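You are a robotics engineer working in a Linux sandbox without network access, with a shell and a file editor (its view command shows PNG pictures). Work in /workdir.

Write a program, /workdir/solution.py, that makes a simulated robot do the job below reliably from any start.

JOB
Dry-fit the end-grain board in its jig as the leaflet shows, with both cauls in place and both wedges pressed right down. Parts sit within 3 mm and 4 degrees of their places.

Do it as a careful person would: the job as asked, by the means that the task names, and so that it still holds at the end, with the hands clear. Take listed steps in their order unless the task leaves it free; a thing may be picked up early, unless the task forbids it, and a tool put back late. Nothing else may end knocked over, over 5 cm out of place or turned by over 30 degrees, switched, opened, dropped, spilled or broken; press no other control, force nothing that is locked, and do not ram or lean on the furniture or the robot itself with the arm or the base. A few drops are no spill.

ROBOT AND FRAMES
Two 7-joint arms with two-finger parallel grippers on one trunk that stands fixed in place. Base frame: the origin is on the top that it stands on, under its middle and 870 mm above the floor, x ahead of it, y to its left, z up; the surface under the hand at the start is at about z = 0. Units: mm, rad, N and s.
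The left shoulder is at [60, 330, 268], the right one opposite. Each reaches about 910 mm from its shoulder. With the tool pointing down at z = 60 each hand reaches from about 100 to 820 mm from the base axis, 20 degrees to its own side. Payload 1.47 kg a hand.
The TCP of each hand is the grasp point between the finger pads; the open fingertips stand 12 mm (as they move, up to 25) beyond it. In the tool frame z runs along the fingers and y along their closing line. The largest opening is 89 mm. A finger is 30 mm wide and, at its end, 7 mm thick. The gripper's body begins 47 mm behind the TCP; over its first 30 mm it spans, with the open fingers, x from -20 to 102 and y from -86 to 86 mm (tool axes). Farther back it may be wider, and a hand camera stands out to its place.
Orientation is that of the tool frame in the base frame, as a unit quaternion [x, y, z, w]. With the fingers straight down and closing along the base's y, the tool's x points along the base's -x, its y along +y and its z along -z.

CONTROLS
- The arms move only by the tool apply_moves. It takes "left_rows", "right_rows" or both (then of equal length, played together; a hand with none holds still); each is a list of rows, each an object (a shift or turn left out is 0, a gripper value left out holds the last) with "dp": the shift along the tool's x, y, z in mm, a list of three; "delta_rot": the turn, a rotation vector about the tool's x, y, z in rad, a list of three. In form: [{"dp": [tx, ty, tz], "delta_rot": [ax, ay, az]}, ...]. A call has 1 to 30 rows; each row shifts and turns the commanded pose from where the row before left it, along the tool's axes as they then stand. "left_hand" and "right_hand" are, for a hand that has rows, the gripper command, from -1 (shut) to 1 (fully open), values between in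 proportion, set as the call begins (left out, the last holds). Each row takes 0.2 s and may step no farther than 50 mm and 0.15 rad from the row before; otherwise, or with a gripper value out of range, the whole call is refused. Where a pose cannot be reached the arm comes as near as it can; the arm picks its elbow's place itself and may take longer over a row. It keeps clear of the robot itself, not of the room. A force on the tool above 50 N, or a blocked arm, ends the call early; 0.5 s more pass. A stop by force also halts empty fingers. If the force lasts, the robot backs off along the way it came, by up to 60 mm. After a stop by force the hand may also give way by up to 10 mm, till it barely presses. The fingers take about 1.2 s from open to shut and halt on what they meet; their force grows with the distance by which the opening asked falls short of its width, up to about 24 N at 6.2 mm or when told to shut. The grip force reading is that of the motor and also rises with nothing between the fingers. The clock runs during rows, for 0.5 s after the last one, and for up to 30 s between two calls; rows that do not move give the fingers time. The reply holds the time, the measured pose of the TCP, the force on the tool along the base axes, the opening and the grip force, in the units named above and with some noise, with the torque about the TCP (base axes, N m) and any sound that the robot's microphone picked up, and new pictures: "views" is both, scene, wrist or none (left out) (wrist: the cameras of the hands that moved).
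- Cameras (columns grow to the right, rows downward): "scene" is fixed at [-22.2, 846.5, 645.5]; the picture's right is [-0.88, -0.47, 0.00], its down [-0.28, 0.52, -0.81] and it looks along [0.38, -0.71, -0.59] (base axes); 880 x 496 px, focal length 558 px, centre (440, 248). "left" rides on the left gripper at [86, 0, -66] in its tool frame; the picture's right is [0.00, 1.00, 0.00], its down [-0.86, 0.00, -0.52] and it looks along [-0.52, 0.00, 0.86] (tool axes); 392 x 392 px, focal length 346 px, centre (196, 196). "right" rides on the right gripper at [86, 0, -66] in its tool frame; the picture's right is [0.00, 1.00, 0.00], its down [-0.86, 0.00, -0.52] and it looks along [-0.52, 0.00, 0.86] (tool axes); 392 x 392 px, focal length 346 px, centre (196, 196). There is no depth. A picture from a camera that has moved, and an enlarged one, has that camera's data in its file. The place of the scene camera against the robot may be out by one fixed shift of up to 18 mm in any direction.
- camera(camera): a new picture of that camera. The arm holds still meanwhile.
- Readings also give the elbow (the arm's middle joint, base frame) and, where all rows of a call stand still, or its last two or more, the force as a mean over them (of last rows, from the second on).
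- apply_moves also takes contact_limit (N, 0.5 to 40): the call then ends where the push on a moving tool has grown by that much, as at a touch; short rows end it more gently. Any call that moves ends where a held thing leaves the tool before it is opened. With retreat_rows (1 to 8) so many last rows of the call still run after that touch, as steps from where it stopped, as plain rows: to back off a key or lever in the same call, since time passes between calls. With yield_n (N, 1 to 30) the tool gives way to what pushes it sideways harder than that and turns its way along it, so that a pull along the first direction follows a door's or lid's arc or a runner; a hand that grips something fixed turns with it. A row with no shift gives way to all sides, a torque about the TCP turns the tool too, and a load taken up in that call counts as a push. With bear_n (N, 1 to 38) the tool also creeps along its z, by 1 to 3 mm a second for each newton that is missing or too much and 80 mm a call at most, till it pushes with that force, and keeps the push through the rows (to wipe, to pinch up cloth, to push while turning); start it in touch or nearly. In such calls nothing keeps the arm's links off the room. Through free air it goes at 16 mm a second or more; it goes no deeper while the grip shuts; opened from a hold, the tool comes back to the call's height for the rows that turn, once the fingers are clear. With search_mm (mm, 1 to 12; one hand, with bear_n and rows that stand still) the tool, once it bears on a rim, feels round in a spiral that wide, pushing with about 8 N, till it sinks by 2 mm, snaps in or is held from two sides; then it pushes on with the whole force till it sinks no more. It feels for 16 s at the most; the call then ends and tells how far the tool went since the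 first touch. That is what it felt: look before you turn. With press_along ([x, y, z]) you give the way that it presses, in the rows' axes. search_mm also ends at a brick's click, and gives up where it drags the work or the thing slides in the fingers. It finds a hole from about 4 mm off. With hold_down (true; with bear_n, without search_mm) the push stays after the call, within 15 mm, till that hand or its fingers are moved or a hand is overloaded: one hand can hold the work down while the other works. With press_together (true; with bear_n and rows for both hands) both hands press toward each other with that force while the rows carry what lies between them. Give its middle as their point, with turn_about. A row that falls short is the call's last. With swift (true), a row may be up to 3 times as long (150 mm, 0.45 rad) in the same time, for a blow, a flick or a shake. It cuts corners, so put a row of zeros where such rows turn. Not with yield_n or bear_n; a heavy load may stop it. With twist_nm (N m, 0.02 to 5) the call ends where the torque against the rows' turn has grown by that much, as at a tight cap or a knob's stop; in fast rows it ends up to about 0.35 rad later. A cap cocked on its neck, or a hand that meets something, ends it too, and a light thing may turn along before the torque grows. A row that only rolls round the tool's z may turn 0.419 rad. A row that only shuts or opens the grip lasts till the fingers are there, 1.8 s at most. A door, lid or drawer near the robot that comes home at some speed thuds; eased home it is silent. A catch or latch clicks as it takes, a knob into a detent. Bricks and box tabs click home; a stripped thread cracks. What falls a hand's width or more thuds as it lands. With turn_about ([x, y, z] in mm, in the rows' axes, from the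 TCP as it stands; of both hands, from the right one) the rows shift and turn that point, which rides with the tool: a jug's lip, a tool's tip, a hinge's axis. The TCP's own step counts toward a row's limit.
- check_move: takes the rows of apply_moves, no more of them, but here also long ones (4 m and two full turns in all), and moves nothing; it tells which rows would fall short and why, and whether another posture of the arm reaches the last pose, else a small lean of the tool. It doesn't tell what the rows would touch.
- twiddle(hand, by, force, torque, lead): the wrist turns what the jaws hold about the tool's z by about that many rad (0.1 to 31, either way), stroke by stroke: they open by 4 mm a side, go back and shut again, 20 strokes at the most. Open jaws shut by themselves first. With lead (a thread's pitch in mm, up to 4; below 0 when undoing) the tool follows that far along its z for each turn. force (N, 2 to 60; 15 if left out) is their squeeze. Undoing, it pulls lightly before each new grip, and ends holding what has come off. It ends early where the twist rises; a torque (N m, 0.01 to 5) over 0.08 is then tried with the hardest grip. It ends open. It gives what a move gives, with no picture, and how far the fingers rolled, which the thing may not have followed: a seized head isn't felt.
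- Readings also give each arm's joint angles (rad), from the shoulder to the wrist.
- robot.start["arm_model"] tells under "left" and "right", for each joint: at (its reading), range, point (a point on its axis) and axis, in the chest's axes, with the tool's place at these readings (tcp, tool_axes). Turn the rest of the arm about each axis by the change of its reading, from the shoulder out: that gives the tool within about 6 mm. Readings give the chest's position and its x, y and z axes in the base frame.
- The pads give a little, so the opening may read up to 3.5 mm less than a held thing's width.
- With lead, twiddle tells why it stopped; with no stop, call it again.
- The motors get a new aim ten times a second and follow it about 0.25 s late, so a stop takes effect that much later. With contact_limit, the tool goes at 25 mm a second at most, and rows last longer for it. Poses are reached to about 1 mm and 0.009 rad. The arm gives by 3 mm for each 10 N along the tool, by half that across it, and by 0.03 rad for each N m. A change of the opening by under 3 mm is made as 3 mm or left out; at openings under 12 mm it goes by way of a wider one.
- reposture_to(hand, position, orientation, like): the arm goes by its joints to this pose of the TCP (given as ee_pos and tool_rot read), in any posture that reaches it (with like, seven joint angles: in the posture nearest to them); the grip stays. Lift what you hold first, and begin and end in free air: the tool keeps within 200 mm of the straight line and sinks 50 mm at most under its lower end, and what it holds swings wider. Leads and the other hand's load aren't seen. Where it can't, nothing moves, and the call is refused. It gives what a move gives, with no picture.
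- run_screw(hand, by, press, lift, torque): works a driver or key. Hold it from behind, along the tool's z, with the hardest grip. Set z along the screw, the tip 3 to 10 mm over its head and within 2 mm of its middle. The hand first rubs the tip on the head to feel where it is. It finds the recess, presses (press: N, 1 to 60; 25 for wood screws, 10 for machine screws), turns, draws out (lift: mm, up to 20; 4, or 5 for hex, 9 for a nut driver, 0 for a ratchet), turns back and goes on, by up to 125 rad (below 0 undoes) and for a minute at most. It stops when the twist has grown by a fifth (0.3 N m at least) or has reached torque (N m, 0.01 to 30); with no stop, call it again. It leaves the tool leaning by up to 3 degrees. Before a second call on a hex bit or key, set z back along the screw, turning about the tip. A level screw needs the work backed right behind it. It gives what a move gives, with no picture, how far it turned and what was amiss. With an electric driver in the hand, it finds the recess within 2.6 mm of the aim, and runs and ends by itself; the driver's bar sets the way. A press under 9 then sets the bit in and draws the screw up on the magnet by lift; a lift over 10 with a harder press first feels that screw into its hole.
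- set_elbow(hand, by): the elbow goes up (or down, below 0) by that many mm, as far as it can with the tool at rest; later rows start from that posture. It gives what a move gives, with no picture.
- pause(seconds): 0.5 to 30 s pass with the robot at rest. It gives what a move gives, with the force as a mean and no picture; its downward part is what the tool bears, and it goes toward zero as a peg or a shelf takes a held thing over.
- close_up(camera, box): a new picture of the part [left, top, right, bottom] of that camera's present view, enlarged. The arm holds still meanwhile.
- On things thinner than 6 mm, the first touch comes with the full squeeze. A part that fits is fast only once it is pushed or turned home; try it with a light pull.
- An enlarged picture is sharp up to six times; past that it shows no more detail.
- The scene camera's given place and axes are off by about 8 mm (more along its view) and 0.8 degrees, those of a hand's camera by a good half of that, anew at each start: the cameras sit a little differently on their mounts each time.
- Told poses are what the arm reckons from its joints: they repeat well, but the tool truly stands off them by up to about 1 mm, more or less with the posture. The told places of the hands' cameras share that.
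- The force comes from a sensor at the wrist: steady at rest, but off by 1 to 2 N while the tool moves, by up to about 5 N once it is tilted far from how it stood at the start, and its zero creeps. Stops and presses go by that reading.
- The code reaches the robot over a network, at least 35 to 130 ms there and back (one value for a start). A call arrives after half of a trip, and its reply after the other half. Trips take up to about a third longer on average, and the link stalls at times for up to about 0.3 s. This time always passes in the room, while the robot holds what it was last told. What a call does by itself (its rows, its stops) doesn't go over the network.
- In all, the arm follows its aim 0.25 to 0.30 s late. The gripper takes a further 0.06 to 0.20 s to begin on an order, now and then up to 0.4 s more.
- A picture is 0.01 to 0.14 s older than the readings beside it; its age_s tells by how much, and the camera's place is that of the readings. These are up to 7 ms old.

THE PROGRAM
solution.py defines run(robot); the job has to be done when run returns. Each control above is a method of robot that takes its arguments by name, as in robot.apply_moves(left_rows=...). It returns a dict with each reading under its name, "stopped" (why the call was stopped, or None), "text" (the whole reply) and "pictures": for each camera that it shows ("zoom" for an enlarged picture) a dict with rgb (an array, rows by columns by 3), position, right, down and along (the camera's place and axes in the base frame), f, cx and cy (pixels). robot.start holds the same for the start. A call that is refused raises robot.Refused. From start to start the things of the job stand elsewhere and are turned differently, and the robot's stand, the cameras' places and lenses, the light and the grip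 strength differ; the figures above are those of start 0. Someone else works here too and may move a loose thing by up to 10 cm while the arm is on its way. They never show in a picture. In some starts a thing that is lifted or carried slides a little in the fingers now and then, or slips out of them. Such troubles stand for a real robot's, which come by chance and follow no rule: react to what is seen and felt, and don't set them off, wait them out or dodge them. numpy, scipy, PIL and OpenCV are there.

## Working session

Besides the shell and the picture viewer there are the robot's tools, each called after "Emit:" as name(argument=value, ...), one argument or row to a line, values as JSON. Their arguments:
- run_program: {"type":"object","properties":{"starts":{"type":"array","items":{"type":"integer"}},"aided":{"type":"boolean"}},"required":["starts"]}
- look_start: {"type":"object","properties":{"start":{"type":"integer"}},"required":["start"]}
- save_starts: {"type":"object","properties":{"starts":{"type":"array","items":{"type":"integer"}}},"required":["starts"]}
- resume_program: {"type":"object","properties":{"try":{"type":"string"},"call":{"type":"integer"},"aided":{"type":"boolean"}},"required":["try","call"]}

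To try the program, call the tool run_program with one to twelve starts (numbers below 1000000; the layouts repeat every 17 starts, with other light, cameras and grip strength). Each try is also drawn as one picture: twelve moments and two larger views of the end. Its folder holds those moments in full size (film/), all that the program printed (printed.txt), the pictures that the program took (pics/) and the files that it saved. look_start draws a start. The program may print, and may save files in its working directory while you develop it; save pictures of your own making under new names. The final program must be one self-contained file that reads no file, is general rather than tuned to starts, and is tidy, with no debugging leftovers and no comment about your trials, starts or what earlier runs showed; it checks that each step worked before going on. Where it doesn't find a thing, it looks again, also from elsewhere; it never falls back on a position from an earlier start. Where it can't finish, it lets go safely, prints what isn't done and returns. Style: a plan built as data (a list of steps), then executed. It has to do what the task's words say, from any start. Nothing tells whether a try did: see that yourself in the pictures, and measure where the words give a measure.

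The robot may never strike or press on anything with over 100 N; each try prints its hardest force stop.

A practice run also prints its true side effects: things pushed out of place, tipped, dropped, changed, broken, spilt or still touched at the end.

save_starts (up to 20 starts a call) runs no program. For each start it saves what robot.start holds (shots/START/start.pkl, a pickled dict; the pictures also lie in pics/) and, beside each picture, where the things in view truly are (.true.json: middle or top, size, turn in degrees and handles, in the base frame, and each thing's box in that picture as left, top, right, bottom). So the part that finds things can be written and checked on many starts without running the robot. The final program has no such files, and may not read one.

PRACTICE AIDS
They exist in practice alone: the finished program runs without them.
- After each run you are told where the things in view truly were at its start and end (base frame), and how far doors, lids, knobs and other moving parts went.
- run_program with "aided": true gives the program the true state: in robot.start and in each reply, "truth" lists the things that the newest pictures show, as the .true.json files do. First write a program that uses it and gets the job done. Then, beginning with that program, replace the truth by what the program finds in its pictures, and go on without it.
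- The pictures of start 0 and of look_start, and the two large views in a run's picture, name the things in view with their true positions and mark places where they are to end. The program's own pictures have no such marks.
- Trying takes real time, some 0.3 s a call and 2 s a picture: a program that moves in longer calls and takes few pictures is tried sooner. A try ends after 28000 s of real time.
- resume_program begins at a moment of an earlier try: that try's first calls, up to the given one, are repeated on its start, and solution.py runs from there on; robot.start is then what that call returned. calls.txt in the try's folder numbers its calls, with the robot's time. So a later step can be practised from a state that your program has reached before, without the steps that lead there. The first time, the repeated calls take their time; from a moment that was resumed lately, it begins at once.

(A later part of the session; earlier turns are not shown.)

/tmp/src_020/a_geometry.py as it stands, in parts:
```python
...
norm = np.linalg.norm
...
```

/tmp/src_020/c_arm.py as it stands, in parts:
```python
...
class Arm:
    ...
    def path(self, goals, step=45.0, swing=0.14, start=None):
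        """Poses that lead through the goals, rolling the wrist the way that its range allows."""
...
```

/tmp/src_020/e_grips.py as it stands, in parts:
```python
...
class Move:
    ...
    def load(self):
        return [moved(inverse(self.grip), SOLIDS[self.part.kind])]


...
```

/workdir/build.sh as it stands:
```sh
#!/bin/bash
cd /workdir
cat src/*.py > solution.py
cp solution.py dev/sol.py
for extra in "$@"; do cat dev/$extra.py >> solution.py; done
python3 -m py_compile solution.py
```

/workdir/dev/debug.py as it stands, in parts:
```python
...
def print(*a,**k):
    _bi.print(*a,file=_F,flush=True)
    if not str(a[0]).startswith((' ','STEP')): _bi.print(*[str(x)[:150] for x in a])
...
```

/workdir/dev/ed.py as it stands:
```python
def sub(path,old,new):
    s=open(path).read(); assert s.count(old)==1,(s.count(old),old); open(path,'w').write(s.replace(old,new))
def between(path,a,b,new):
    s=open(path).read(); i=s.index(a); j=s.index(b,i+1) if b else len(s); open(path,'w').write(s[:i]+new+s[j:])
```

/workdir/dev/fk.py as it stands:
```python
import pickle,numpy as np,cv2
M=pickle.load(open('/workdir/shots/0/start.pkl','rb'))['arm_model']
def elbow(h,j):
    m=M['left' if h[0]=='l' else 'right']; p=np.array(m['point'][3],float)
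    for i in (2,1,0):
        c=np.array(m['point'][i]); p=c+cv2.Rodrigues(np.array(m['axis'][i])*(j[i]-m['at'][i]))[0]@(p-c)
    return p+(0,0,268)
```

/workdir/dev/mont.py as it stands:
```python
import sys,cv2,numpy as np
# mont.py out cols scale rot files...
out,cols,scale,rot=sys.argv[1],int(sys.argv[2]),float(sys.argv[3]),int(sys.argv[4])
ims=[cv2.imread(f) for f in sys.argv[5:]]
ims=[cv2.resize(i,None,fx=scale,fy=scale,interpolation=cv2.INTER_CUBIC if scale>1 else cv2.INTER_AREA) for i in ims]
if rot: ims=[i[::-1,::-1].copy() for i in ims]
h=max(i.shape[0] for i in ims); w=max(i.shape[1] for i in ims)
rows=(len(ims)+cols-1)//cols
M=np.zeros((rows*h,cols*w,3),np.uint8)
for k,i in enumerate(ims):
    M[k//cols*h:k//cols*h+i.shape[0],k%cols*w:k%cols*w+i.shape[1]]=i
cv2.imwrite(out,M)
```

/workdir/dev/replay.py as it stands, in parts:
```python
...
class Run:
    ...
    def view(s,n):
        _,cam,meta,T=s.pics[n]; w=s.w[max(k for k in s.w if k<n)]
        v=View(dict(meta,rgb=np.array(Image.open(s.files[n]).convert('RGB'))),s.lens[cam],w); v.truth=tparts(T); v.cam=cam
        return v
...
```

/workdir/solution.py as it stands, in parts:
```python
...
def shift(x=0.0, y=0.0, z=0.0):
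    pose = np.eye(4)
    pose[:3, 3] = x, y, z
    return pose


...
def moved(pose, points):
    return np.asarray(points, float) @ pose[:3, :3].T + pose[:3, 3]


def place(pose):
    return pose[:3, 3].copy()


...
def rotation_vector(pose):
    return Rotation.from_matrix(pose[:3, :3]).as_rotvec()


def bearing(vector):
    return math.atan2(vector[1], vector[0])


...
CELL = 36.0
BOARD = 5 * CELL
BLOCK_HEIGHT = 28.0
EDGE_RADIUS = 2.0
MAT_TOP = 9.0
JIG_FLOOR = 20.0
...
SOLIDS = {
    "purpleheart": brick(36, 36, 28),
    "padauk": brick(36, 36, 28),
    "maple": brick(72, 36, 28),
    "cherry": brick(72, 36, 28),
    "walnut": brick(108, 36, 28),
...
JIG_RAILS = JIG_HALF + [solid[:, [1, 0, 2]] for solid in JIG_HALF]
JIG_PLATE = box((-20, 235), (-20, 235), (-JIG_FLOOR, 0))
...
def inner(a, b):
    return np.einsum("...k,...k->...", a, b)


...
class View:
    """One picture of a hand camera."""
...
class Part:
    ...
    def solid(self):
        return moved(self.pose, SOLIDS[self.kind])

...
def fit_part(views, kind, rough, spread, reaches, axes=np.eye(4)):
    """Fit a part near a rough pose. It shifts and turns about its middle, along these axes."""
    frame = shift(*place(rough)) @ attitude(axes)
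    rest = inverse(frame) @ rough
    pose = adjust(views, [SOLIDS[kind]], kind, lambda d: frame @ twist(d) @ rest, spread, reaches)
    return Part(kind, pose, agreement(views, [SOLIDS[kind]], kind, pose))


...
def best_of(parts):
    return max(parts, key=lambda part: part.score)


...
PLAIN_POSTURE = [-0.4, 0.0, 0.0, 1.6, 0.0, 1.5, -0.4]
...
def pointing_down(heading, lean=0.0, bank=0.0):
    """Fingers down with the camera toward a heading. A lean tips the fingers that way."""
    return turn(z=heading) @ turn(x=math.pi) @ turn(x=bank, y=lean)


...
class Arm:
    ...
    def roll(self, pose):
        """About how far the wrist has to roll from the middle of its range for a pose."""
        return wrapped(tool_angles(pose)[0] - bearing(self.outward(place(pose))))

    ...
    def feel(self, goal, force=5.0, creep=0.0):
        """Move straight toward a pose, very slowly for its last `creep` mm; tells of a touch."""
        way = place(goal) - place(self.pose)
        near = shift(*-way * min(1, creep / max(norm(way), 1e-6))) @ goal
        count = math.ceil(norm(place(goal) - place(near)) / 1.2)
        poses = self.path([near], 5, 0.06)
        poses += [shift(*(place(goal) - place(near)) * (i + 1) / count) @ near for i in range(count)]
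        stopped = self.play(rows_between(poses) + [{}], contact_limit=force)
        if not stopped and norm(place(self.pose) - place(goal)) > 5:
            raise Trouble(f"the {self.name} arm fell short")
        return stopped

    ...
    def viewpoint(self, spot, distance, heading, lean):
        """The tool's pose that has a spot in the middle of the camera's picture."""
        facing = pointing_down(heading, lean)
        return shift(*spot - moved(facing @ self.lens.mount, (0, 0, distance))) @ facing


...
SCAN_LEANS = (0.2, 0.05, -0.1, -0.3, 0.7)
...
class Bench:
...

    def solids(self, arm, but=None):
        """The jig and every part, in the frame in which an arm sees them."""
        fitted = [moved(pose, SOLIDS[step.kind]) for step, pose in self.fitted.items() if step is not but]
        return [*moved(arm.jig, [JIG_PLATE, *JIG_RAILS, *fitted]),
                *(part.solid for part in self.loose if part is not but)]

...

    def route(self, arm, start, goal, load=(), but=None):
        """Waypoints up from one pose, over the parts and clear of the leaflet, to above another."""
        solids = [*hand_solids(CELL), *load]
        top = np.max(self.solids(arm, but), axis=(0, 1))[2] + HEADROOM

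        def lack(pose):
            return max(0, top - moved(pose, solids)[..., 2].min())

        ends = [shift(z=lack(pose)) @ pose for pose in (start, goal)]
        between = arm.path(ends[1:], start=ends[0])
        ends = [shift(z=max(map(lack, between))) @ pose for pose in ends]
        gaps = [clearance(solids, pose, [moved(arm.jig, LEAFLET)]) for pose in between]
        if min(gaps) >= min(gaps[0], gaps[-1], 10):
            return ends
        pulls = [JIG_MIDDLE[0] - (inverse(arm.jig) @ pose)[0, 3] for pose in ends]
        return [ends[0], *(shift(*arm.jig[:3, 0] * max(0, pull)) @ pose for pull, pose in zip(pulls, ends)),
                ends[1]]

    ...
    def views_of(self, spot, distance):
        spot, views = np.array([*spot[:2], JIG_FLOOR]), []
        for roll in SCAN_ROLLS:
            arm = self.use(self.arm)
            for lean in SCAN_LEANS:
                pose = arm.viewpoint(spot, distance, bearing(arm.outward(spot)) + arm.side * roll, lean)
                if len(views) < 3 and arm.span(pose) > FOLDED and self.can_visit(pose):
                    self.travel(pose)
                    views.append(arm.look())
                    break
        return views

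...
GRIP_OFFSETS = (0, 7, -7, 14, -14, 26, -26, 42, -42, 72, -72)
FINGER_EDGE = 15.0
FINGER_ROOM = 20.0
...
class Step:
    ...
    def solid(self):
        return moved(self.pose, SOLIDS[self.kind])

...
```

View /tmp/a.png

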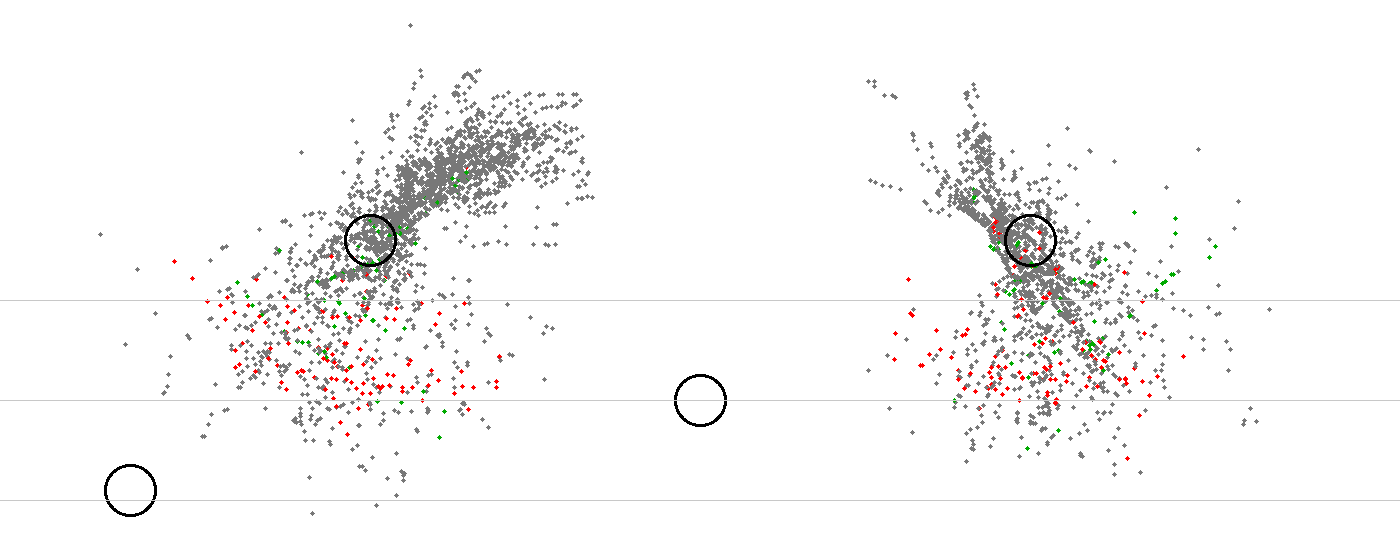

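```bash
cd /workdir && python3 - <<'P'
import sys; sys.path.insert(0,'dev')
from fk import *
import glob,re
np.set_printoptions(suppress=True,precision=0,linewidth=200)
pat=r'\.(\d+) t\d+ (\S+) l n\d+ (\[.*?\]).*? j\[(.*?)\](.*)'
for d in sorted(glob.glob('runs/020_start*')):
    for n,w,p,j,rest in re.findall(pat,open(d+'/trace.txt').read()):
        e=elbow('l',np.array(j.split(),float))
        if np.linalg.norm(e[:2]-(-190,570))<135: print(d[9:],n,w,p,e,j)
print()
L=open('runs/017_start65/trace.txt').read().split('\n')
for i,l in enumerate(L):
    if 'leant' in l or 'pressed' in l:
        for k in (i,i-1):
            m=re.search(pat,L[k])
            if m: print(m[1],m[2],m[3],elbow('l',np.array(m[4].split(),float)),m[4],l[-150:] if k!=i else m[5][:150]); break
P
grep -ho "left[a-z ]*\(elbow\|upper arm\|forearm\)[^']*" runs/01[4-7]_*/trace.txt | sed -E 's/[0-9]+/N/g' | sort | uniq -c | sort -rn | head -5
```

```text
start70 188 take/travel/go [272.9 377.  139.3] [-137.  498.  416.] 0.56 -1.17 -0.80 2.94 -0.74 1.31 -1.19
start70 189 travel/ease/feel [272.7 377.9 100.8] [-124.  492.  437.] 0.55 -1.07 -0.92 2.99 -0.85 1.17 -1.18
start70 191 fetch/take/set_fingers [273.2 378.1 100.1] [-124.  492.  437.] 0.55 -1.07 -0.92 3.00 -0.86 1.17 -1.18
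start70 192 take/ease/feel [271.5 376.6  75.5] [-114.  489.  450.] 0.55 -1.00 -1.01 3.03 -0.96 1.06 -1.14
start70 195 carry/ease/feel [272.4 376.7 151.5] [-137.  496.  418.] 0.56 -1.17 -0.75 2.91 -0.70 1.34 -1.17
start70 247 take/travel/go [217.3 362.3 143.8] [-94. 537. 417.] 0.78 -1.16 -0.84 2.85 -0.63 1.62 0.49
start70 248 travel/ease/feel [217.6 362.8  99.7] [-86. 533. 430.] 0.77 -1.09 -0.98 2.93 -0.75 1.48 0.49
start70 250 fetch/take/set_fingers [217.6 362.8  99.7] [-86. 533. 430.] 0.77 -1.09 -0.98 2.93 -0.75 1.48 0.49
start70 251 take/ease/feel [217.9 361.8  74.9] [-75. 532. 440.] 0.79 -1.03 -1.08 2.96 -0.84 1.39 0.50
start70 254 carry/ease/feel [218.7 362.8 149.4] [-93. 535. 420.] 0.78 -1.15 -0.82 2.84 -0.61 1.63 0.48
start79 178 take/travel/go [264.2 314.3 100. ] [-110.  473.  467.] 0.56 -0.98 -0.63 3.07 -0.61 1.03 -1.01
start79 180 fetch/take/set_fingers [264.4 314.2 100.1] [-110.  473.  467.] 0.56 -0.98 -0.63 3.07 -0.61 1.03 -1.01
start79 184 carry/ease/feel [266.1 314.  107.9] [-110.  475.  465.] 0.57 -0.99 -0.62 3.05 -0.59 1.06 -1.01

317 views_of/travel/go [210.4 224.8 210.3] [-98. 562. 366.]  0.9 -1.4 -0.4  3.  -0.3  1.4 -0.5  row 4 (left hand): the arm was blocked (upper arm on something outside) {'the left upper arm leant on something, up to 77 N': '', 'hardest press of b
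317 views_of/travel/go [210.4 224.8 210.3] [-98. 562. 366.]  0.9 -1.4 -0.4  3.  -0.3  1.4 -0.5      TEXT ['the left upper arm leant on something, up to 77 N', 'hardest press of base, trunk or arm so far: 76 N', 'stops so far: 1']
319 views_of/travel/go [207.1 199.1 211.4] [-44. 579. 393.]  1.1 -1.3 -0.4  2.9 -0.3  1.4 -0.7   {'the left upper arm leant on something, up to 35 N': '', 'hardest press of base, trunk or arm so far': '76 N', 'stops so far': 1}
319 views_of/travel/go [207.1 199.1 211.4] [-44. 579. 393.]  1.1 -1.3 -0.4  2.9 -0.3  1.4 -0.7      TEXT ['the left upper arm leant on something, up to 35 N', 'hardest press of base, trunk or arm so far: 76 N', 'stops so far: 1']
322 views_of/travel/go [213.  206.6 211.5] [-78. 574. 367.]  1.  -1.4 -0.3  3.  -0.3  1.3 -0.2  row 6 (left hand): the arm was blocked (upper arm on something outside) {'the left upper arm leant on something, up to 128 N': '', 'hardest press of 
322 views_of/travel/go [213.  206.6 211.5] [-78. 574. 367.]  1.  -1.4 -0.3  3.  -0.3  1.3 -0.2      TEXT ['the left upper arm leant on something, up to 128 N', 'hardest press of base, trunk or arm so far: 127 N', 'stops so far: 2']
387 views_of/travel/go [215.7 233.7 210.3] [-79. 584. 337.]  1.  -1.5 -0.4  3.  -0.4  1.5  0.1  row 8 (left hand): the arm was blocked (upper arm on something outside) {'the left upper arm leant on something, up to 67 N': '', 'hardest press of b
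387 views_of/travel/go [215.7 233.7 210.3] [-79. 584. 337.]  1.  -1.5 -0.4  3.  -0.4  1.5  0.1      TEXT ['the left upper arm leant on something, up to 67 N', 'hardest press of base, trunk or arm so far: 127 N', 'stops so far: 3']
392 views_of/travel/go [225.4 224.9 211.5] [-78. 574. 367.]  1.  -1.4 -0.3  3.  -0.4  1.4  0.5  row 11 (left hand): the arm was blocked (upper arm on something outside) {'the left upper arm leant on something, up to 108 N': '', 'hardest press of
392 views_of/travel/go [225.4 224.9 211.5] [-78. 574. 367.]  1.  -1.4 -0.3  3.  -0.4  1.4  0.5      TEXT ['the left upper arm leant on something, up to 108 N', 'hardest press of base, trunk or arm so far: 127 N', 'stops so far: 4']
458 views_of/travel/go [211.5 225.6 211.1] [-74. 577. 366.]  1.  -1.4 -0.4  3.  -0.3  1.4 -0.4  row 4 (left hand): the arm was blocked (upper arm on something outside) {'the left upper arm leant on something, up to 73 N': '', 'hardest press of b
458 views_of/travel/go [211.5 225.6 211.1] [-74. 577. 366.]  1.  -1.4 -0.4  3.  -0.3  1.4 -0.4      TEXT ['the left upper arm leant on something, up to 73 N', 'hardest press of base, trunk or arm so far: 127 N', 'stops so far: 5']
463 views_of/travel/go [214.9 209.1 209.5] [-78. 574. 367.]  1.  -1.4 -0.3  3.  -0.3  1.3 -0.   row 8 (left hand): the arm was blocked (upper arm on something outside) {'the left upper arm leant on something, up to 91 N': '', 'hardest press of b
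463 views_of/travel/go [214.9 209.1 209.5] [-78. 574. 367.]  1.  -1.4 -0.3  3.  -0.3  1.3 -0.       TEXT ['the left upper arm leant on something, up to 91 N', 'hardest press of base, trunk or arm so far: 127 N', 'stops so far: 6']
     14 left upper arm leant on something, up to N N
```

```bash
cd /workdir && python3 - <<'P'
import json,glob
for d in ['runs/017_start65']+sorted(glob.glob('runs/020_start*')):
    f=glob.glob(d+'/pics/000_scene*.json')
    if f: j=json.load(open(f[0])); print(d[5:],int(d.split('start')[1])%17,[round(x) for x in j['position']] if 'position' in j else list(j)[:8])
P
python3 dev/mont.py /tmp/a.png 3 0.55 0 runs/017_start65/film/0[0-3]*.png runs/020_start70/film/00*.png runs/020_start82/film/00*.png
```

```text
017_start65 14 [26, -149, 1111]
020_start68 0 [-140, 3, 1112]
020_start69 1 [-142, -51, 1040]
020_start70 2 [-85, -12, 763]
020_start73 5 [-84, -3, 763]
020_start74 6 [20, -781, 682]
020_start76 8 [-174, 258, 898]
020_start77 9 [1, -42, 1078]
020_start79 11 [-84, 10, 764]
020_start80 12 [35, -59, 1099]
020_start81 13 [40, 134, 1090]
020_start82 14 [-85, -19, 764]
020_start83 15 [15, -802, 623]
```

View /tmp/a.png

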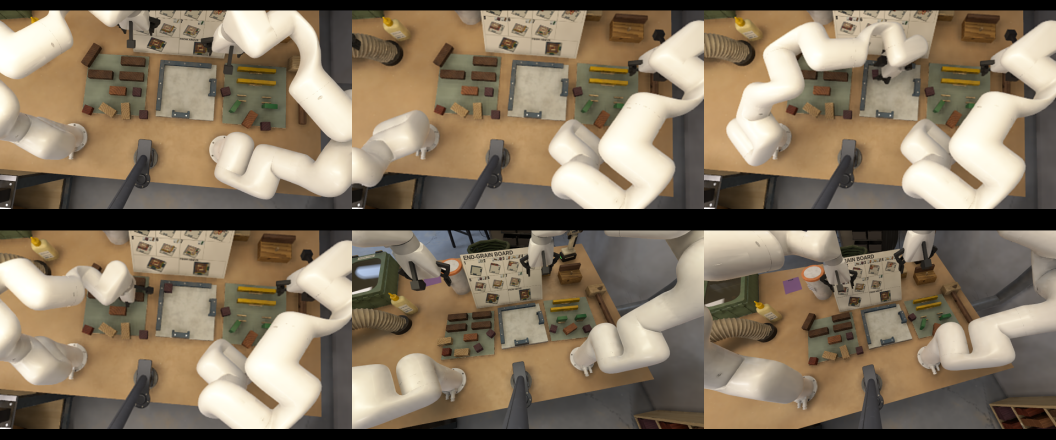

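```bash
cd /workdir && python3 - <<'P'
import sys; sys.path.insert(0,'dev')
from fk import *
import glob,re
np.set_printoptions(suppress=True,precision=0,linewidth=200)
YS={0:158,1:8,2:58,3:8,4:58,5:8,6:58,7:108,8:-42,9:158,10:58,11:108,12:158,13:158,14:-42,15:58,16:108}
pat=r'\.(\d+) t\d+ (\S+) l n\d+ (\[.*?\]).*? j\[(.*?)\](.*)'
out=[]
for d in sorted(glob.glob('runs/020_start*')+glob.glob('runs/01[4-7]_start*')):
    Y=YS[int(d.split('start')[1])%17]; E=[]
    for n,w,p,j,rest in re.findall(pat,open(d+'/trace.txt').read()):
        e=elbow('l',np.array(j.split(),float))
        if d.startswith('runs/020') or 'views_of' not in w and 'use' not in w and 'withdraw' not in w and 'spread' not in w: E.append((e[1]-Y,d[5:],Y,n,w,p,e))
    if E: out.append(max(E,key=lambda x:x[0]))
for o in sorted(out,key=lambda x:-x[0])[:10]: print('%.0f'%o[0],*o[1:])
P
python3 dev/mont.py /tmp/a.png 2 0.8 0 runs/020_start74/film/03*.png runs/020_start83/film/03*.png
```

```text
603 016_start42 -42 539 take/travel/go [300.9 164.8 101.5] [176. 561. 416.]
568 017_start55 58 224 fetch/carry/go [302.8 102.4 180.1] [ 32. 626. 287.]
541 020_start74 58 566 park/travel/go [429.6 488.8 321.6] [ 65. 599. 395.]
526 017_start57 58 131 fetch/let_go/go [331.6 111.   86. ] [117. 584. 412.]
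525 020_start82 -42 164 take/travel/go [188.9 181.9 144.1] [-27. 483. 508.]
524 017_start56 8 128 take/travel/go [181.3 138.8 100.7] [110. 532. 480.]
523 017_start61 58 313 take/travel/go [277.9 342.9  93.1] [ -0. 581. 416.]
514 020_start76 -42 135 views_of/travel/go [355.  192.3 211.9] [  2. 472. 523.]
505 020_start70 58 275 park/travel/go [429.4 490.9 319. ] [ 30. 563. 451.]
504 015_start31 -42 145 take/travel/go [188.8 180.6  98.3] [ -7. 462. 526.]
```

View /tmp/a.png

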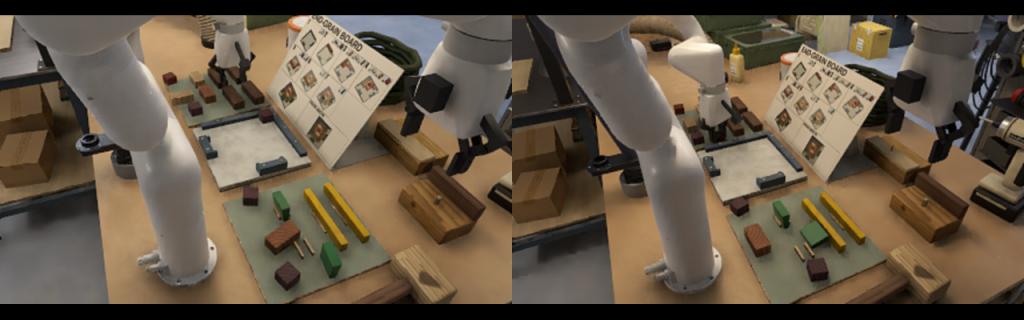

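```bash
cd /workdir; ./build.sh; python3 - <<'P'
import ast,re,collections
s=open('solution.py').read(); t=ast.parse(s)
words=collections.Counter(re.findall(r'\w+',s))
for n in ast.walk(t):
    if isinstance(n,(ast.FunctionDef,ast.ClassDef)) and words[n.name]<2: print('unused def',n.name)
    if isinstance(n,ast.Name) and isinstance(n.ctx,ast.Store) and words[n.id]<2: print('unused name',n.id)
    if isinstance(n,ast.FunctionDef):
        loads={m.id for m in ast.walk(n) if isinstance(m,ast.Name) and isinstance(m.ctx,ast.Load)}
        for m in ast.walk(n):
            nm=m.id if isinstance(m,ast.Name) and isinstance(m.ctx,ast.Store) else m.arg if isinstance(m,ast.arg) else None
            if nm and nm not in loads and nm!='_': print('unused local',n.name,nm)
L=s.split('\n'); print(len(L),[sum(len(l)>k for l in L) for k in (100,104,108,112)])
for i,l in enumerate(L):
    if len(l)>104: print(i+1,len(l),l)
P
```

```text
unused def run
unused name BOARD
unused def __str__
1711 [29, 7, 2, 1]
696 105         self.shoulder = np.add(robot.start["chest position"], robot.start["arm_model"][name]["point"][0])
902 106         fitted = [moved(pose, SOLIDS[step.kind]) for step, pose in self.fitted.items() if step is not but]
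922 112                     if (solid[:, :2].min(axis=0) < inside).all() and (inside < solid[:, :2].max(axis=0)).all()),
940 108         return [ends[0], *(shift(*arm.jig[:3, 0] * max(0, pull)) @ pose for pull, pose in zip(pulls, ends)),
999 105         stale = [part for part in self.loose if np.abs(place(part.pose) - spot)[:2].max() < 0.7 * radius]
1001 105         known = self.loose + [Part(step.kind, self.arm.jig @ pose) for step, pose in self.fitted.items()]
1055 114         arm.jig = adjust([bare], JIG_RAILS, "rail", lambda d, jig=arm.jig: jig @ shift(*d), (1, 1), (4, 3, 2), 24)
```

```bash
cd /workdir; awk 'length>100{print FILENAME":"FNR": "$0}' src/*.py | sed 's#src/##'
```

```text
a_geometry.py:94:     return gaps.max(axis=2), np.take_along_axis(axes, gaps.argmax(axis=2)[..., None, None], 2)[:, :, 0]
b_vision.py:177:         spots = (solid[ring] * (1 - steps) + solid[np.roll(ring, -1)] * steps)[:, long].reshape(-1, 3)
b_vision.py:191:     outward = np.column_stack([normals, -inner(normals, seen[:, :2]) / seen[:, 2]]) @ to_camera[:3, :3]
b_vision.py:247:             change = -np.linalg.solve(weighted @ slope + np.eye(len(guess)), weighted @ miss + guess)
b_vision.py:411:     return best_of(fit_part(views, part.kind, pose, (10, 10, 0, 0, 0, 0.25), reaches) for pose in poses)
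c_arm.py:41:     return [{"dp": place(step).tolist(), "delta_rot": rotation_vector(step).tolist()} for step in steps]
c_arm.py:51:         self.shoulder = np.add(robot.start["chest position"], robot.start["arm_model"][name]["point"][0])
c_arm.py:158:         """Work near the arm's foot swings the elbow aside, where it uses up the shoulder's range."""
c_arm.py:168:             self.reading = self.robot.reposture_to(hand=self.name, position=place(self.rest).tolist(),
c_arm.py:169:                                                    orientation=orientation.tolist(), like=PLAIN_POSTURE)
c_arm.py:177:         poses += [shift(*(place(goal) - place(near)) * (i + 1) / count) @ near for i in range(count)]
c_arm.py:192:         return View(self.robot.camera(camera=self.name)["pictures"][self.name], self.lens, self.opening)
d_bench.py:33:         self.variety = np.random.default_rng(0)    # so that a way that keeps failing is not repeated
d_bench.py:58:         fitted = [moved(pose, SOLIDS[step.kind]) for step, pose in self.fitted.items() if step is not but]
d_bench.py:76:         solids = [JIG_PLATE, *(moved(pose, SOLIDS[step.kind]) for step, pose in self.fitted.items())]
d_bench.py:78:                     if (solid[:, :2].min(axis=0) < inside).all() and (inside < solid[:, :2].max(axis=0)).all()),
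d_bench.py:96:         return [ends[0], *(shift(*arm.jig[:3, 0] * max(0, pull)) @ pose for pull, pose in zip(pulls, ends)),
d_bench.py:143:                 pose = arm.viewpoint(spot, distance, bearing(arm.outward(spot)) + arm.side * roll, lean)
d_bench.py:155:         stale = [part for part in self.loose if np.abs(place(part.pose) - spot)[:2].max() < 0.7 * radius]
d_bench.py:157:         known = self.loose + [Part(step.kind, self.arm.jig @ pose) for step, pose in self.fitted.items()]
d_bench.py:211:         arm.jig = adjust([bare], JIG_RAILS, "rail", lambda d, jig=arm.jig: jig @ shift(*d), (1, 1), (4, 3, 2), 24)
e_grips.py:83:     """A caul goes down its slot until the fingers are just over the board, and then up to the board."""
e_grips.py:107:     for (pick_strain, margin), put_strain in itertools.product(((0.6, 3.0), (1.0, 1.0)), (0.3, 1.0)):
e_grips.py:147:     turns = [like for like in LIKENESSES[move.part.kind] if comfortable(places[0] @ like @ move.grip)]
f_handling.py:51:     as_taken = fit_part([near], kind, roughs[0], (1, 0.5, 1, 0.01, 0.02, 0.01), (3, 2, 2), view.tool)
f_handling.py:131:         gaps = (clearance(hand_solids(0), shift(*way * share) @ start, beside) for share in (0, 0.5, 1))
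f_handling.py:217:         start, goal = (arm.jig @ shift(*middle + direction * (face - FINGER_EDGE - middle @ direction))
f_handling.py:225:     """Push a part along one of the jig's axes, to its place and a little beyond, if there is room."""
g_job.py:43: # For each sort of part: the tool's stations in the jig, how it is put there, and how it is got home.
```

```bash
cd /workdir && python3 - <<'P'
import sys; sys.path.insert(0,'dev')
from ed import *
A,B,C,D,E,F,G=('src/'+n+'.py' for n in 'a_geometry b_vision c_arm d_bench e_grips f_handling g_job'.split())
sub(A,'BOARD = 5 * CELL\n','')
sub(A,'''    return gaps.max(axis=2), np.take_along_axis(axes, gaps.argmax(axis=2)[..., None, None], 2)[:, :, 0]''',
'''    widest = gaps.argmax(axis=2)[..., None, None]
    return gaps.max(axis=2), np.take_along_axis(axes, widest, 2)[:, :, 0]''')
sub(B,'''        spots = (solid[ring] * (1 - steps) + solid[np.roll(ring, -1)] * steps)[:, long].reshape(-1, 3)''',
'''        spots = solid[ring] * (1 - steps) + solid[np.roll(ring, -1)] * steps
        spots = spots[:, long].reshape(-1, 3)''')
sub(B,'''    outward = np.column_stack([normals, -inner(normals, seen[:, :2]) / seen[:, 2]]) @ to_camera[:3, :3]''',
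'''    depthwise = -inner(normals, seen[:, :2]) / seen[:, 2]
    outward = np.column_stack([normals, depthwise]) @ to_camera[:3, :3]''')
sub(B,'''            change = -np.linalg.solve(weighted @ slope + np.eye(len(guess)), weighted @ miss + guess)''',
'''            change = -np.linalg.solve(weighted @ slope + np.eye(len(guess)),
                                      weighted @ miss + guess)''')
sub(B,'''    return best_of(fit_part(views, part.kind, pose, (10, 10, 0, 0, 0, 0.25), reaches) for pose in poses)''',
'''    spread = (10, 10, 0, 0, 0, 0.25)
    return best_of(fit_part(views, part.kind, pose, spread, reaches) for pose in poses)''')
sub(C,'''rotation_vector(step).tolist()} for step in steps]''','''rotation_vector(step).tolist()}
            for step in steps]''')
sub(C,'''np.add(robot.start["chest position"], robot.start''','''np.add(robot.start["chest position"],
                               robot.start''')
sub(C,'''swings the elbow aside, where it uses up the shoulder's range."""''','''swings the elbow aside, using up the shoulder's range."""''')
sub(C,'''            self.reading = self.robot.reposture_to(hand=self.name, position=place(self.rest).tolist(),
                                                   orientation=orientation.tolist(), like=PLAIN_POSTURE)''',
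'''            self.reading = self.robot.reposture_to(
                hand=self.name, position=place(self.rest).tolist(),
                orientation=orientation.tolist(), like=PLAIN_POSTURE)''')
sub(C,'''        count = math.ceil(norm(place(goal) - place(near)) / 1.2)''','''        last_stretch = place(goal) - place(near)
        count = math.ceil(norm(last_stretch) / 1.2)''')
sub(C,'''shift(*(place(goal) - place(near)) * (i + 1) / count)''','''shift(*last_stretch * (i + 1) / count)''')
sub(C,'''        return View(self.robot.camera(camera=self.name)["pictures"][self.name], self.lens, self.opening)''',
'''        picture = self.robot.camera(camera=self.name)["pictures"][self.name]
        return View(picture, self.lens, self.opening)''')
sub(D,'''        self.variety = np.random.default_rng(0)    # so that a way that keeps failing is not repeated''',
'''        self.variety = np.random.default_rng(0)    # keeps a way that fails from being repeated''')
sub(D,'''        fitted = [moved(pose, SOLIDS[step.kind]) for step, pose in self.fitted.items() if step is not but]
        return [*moved(arm.jig, [JIG_PLATE, *JIG_RAILS, *fitted]),''','''        return [*moved(arm.jig, [JIG_PLATE, *JIG_RAILS, *self.fitted_solids(but)]),''')
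sub(D,'''    def solids(self, arm, but=None):''','''    def fitted_solids(self, but=None):
        return [moved(pose, SOLIDS[step.kind])
                for step, pose in self.fitted.items() if step is not but]

    def solids(self, arm, but=None):''')
between(D,'''        solids = [JIG_PLATE, *(moved''','''
    def route(''','''        under = [solid for solid in (JIG_PLATE, *self.fitted_solids())
                 if (solid[:, :2].min(axis=0) < inside).all()
                 and (inside < solid[:, :2].max(axis=0)).all()]
        return max((JIG_FLOOR + solid[:, 2].max() for solid in under), default=MAT_TOP)
''')
sub(D,'''        return [ends[0], *(shift(*arm.jig[:3, 0] * max(0, pull)) @ pose for pull, pose in zip(pulls, ends)),
                ends[1]]''','''        detour = [shift(*arm.jig[:3, 0] * max(0, pull)) @ pose for pull, pose in zip(pulls, ends)]
        return [ends[0], *detour, ends[1]]''')
sub(D,'''            for lean in SCAN_LEANS:
                pose = arm.viewpoint(spot, distance, bearing(arm.outward(spot)) + arm.side * roll, lean)''',
'''            heading = bearing(arm.outward(spot)) + arm.side * roll
            for lean in SCAN_LEANS:
                pose = arm.viewpoint(spot, distance, heading, lean)''')
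sub(D,'''        stale = [part for part in self.loose if''','''        stale = [part for part in self.loose
                 if''')
sub(D,'''self.arm.jig @ pose) for step, pose in self.fitted.items()]''','''self.arm.jig @ pose)
                              for step, pose in self.fitted.items()]''')
sub(D,'''jig @ shift(*d), (1, 1), (4, 3, 2), 24)''','''jig @ shift(*d),
                         (1, 1), (4, 3, 2), per_edge=24)''')
sub(E,'''"""A caul goes down its slot until the fingers are just over the board, and then up to the board."""''','''"""A caul goes down its slot until the fingers are just over the board, then up against it."""''')
sub(E,'''    for (pick_strain, margin), put_strain in itertools.product(((0.6, 3.0), (1.0, 1.0)), (0.3, 1.0)):''','''    for pick_strain, put_strain, margin in DEMANDS:''')
sub(E,'''FINGER_EDGE = 15.0''','''# What is asked of a move, less each time: (strain at taking, strain at putting, fingers' room).
DEMANDS = [(0.6, 0.3, 3.0), (0.6, 1.0, 3.0), (1.0, 0.3, 1.0), (1.0, 1.0, 1.0)]
FINGER_EDGE = 15.0''')
sub(F,'''    as_taken = fit_part([near], kind, roughs[0], (1, 0.5, 1, 0.01, 0.02, 0.01), (3, 2, 2), view.tool)''','''    narrow = (1, 0.5, 1, 0.01, 0.02, 0.01)
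    as_taken = fit_part([near], kind, roughs[0], narrow, (3, 2, 2), view.tool)''')
sub(F,'''@ start, beside) for share in (0, 0.5, 1))''','''@ start, beside)
                for share in (0, 0.5, 1))''')
sub(F,'''        start, goal = (arm.jig @ shift(*middle + direction * (face - FINGER_EDGE - middle @ direction))
                       @ pointing_down(bearing(way * direction)) for face in faces)''','''        ends = (middle + direction * (face - FINGER_EDGE - middle @ direction) for face in faces)
        facing = pointing_down(bearing(way * direction))
        start, goal = (arm.jig @ shift(*end) @ facing for end in ends)''')
sub(F,'''to its place and a little beyond, if there is room."""''','''to its place and a little beyond, given room."""''')
sub(G,'''# For each sort of part: the tool's stations in the jig, how it is put there, and how it is got home.''','''# For each sort of part: the tool's stations in the jig, how it is put there and how it is got home.''')
P
./build.sh; awk 'length>100' solution.py; grep -n "#" solution.py | grep -v -- "-----" | cut -c1-130; ./build.sh debug quick
```

```text
    turns = [like for like in LIKENESSES[move.part.kind] if comfortable(places[0] @ like @ move.grip)]
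117:# A part's x runs along its length. The wedge's upright face looks toward -y.
128:# The jig's frame has its origin on the floor in the corner of the two fences.
129:# Its x runs down the leaflet's view from above, and its y to the right in that view.
142:# The room that the leaflet takes up where it stands behind the jig, leaning back.
148:# Each surface as (log red/green, log green/blue, log brightness) against the jig's floor:
149:# its look in full light and its look in shade.
164:# From near by, gloss and deep shade make these woods look like duller ones.
653:# With its wrist nearer to the shoulder than this, an arm sticks its elbow out behind the bench.
655:# The joint angles of an arm at rest, with neither its shoulder nor its wrist flipped over.
657:# The knuckles, the camera and the wrist, in the tool's frame.
856:# A spot is looked at with three of these rolls of the wrist, each with the first lean that serves.
859:# Views of the jig that calibrate a camera, as (spot in the jig, distance, heading, lean).
863:# The mats lie this far to either side of the jig's middle; with it they fill the work area.
866:# Where to look for a part that is missing, as (ahead, aside, distance) from the jig's middle.
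869:# Only a caul on its end covers too little to be noticed by its usual footprint.
871:# The hand travels fast only this far over the tallest thing; lower down it feels its way.
886:        self.variety = np.random.default_rng(0)    # keeps a way that fails from being repeated
1076:# How far the fingertips reach down a part's sides, the best first.
1080:# What is asked of a move, less each time: (strain at taking, strain at putting, fingers' room).
1125:    best_offset = 14 if part.kind == "caul" else 0    # keeps one end of a caul in the camera's view
1427:    if step.kind == "caul":    # its ends are best measured from its side
1579:# For each sort of part: the tool's stations in the jig, how it is put there and how it is got home.
1625:    # Which face of a wedge slopes can only be told while it stands.
```

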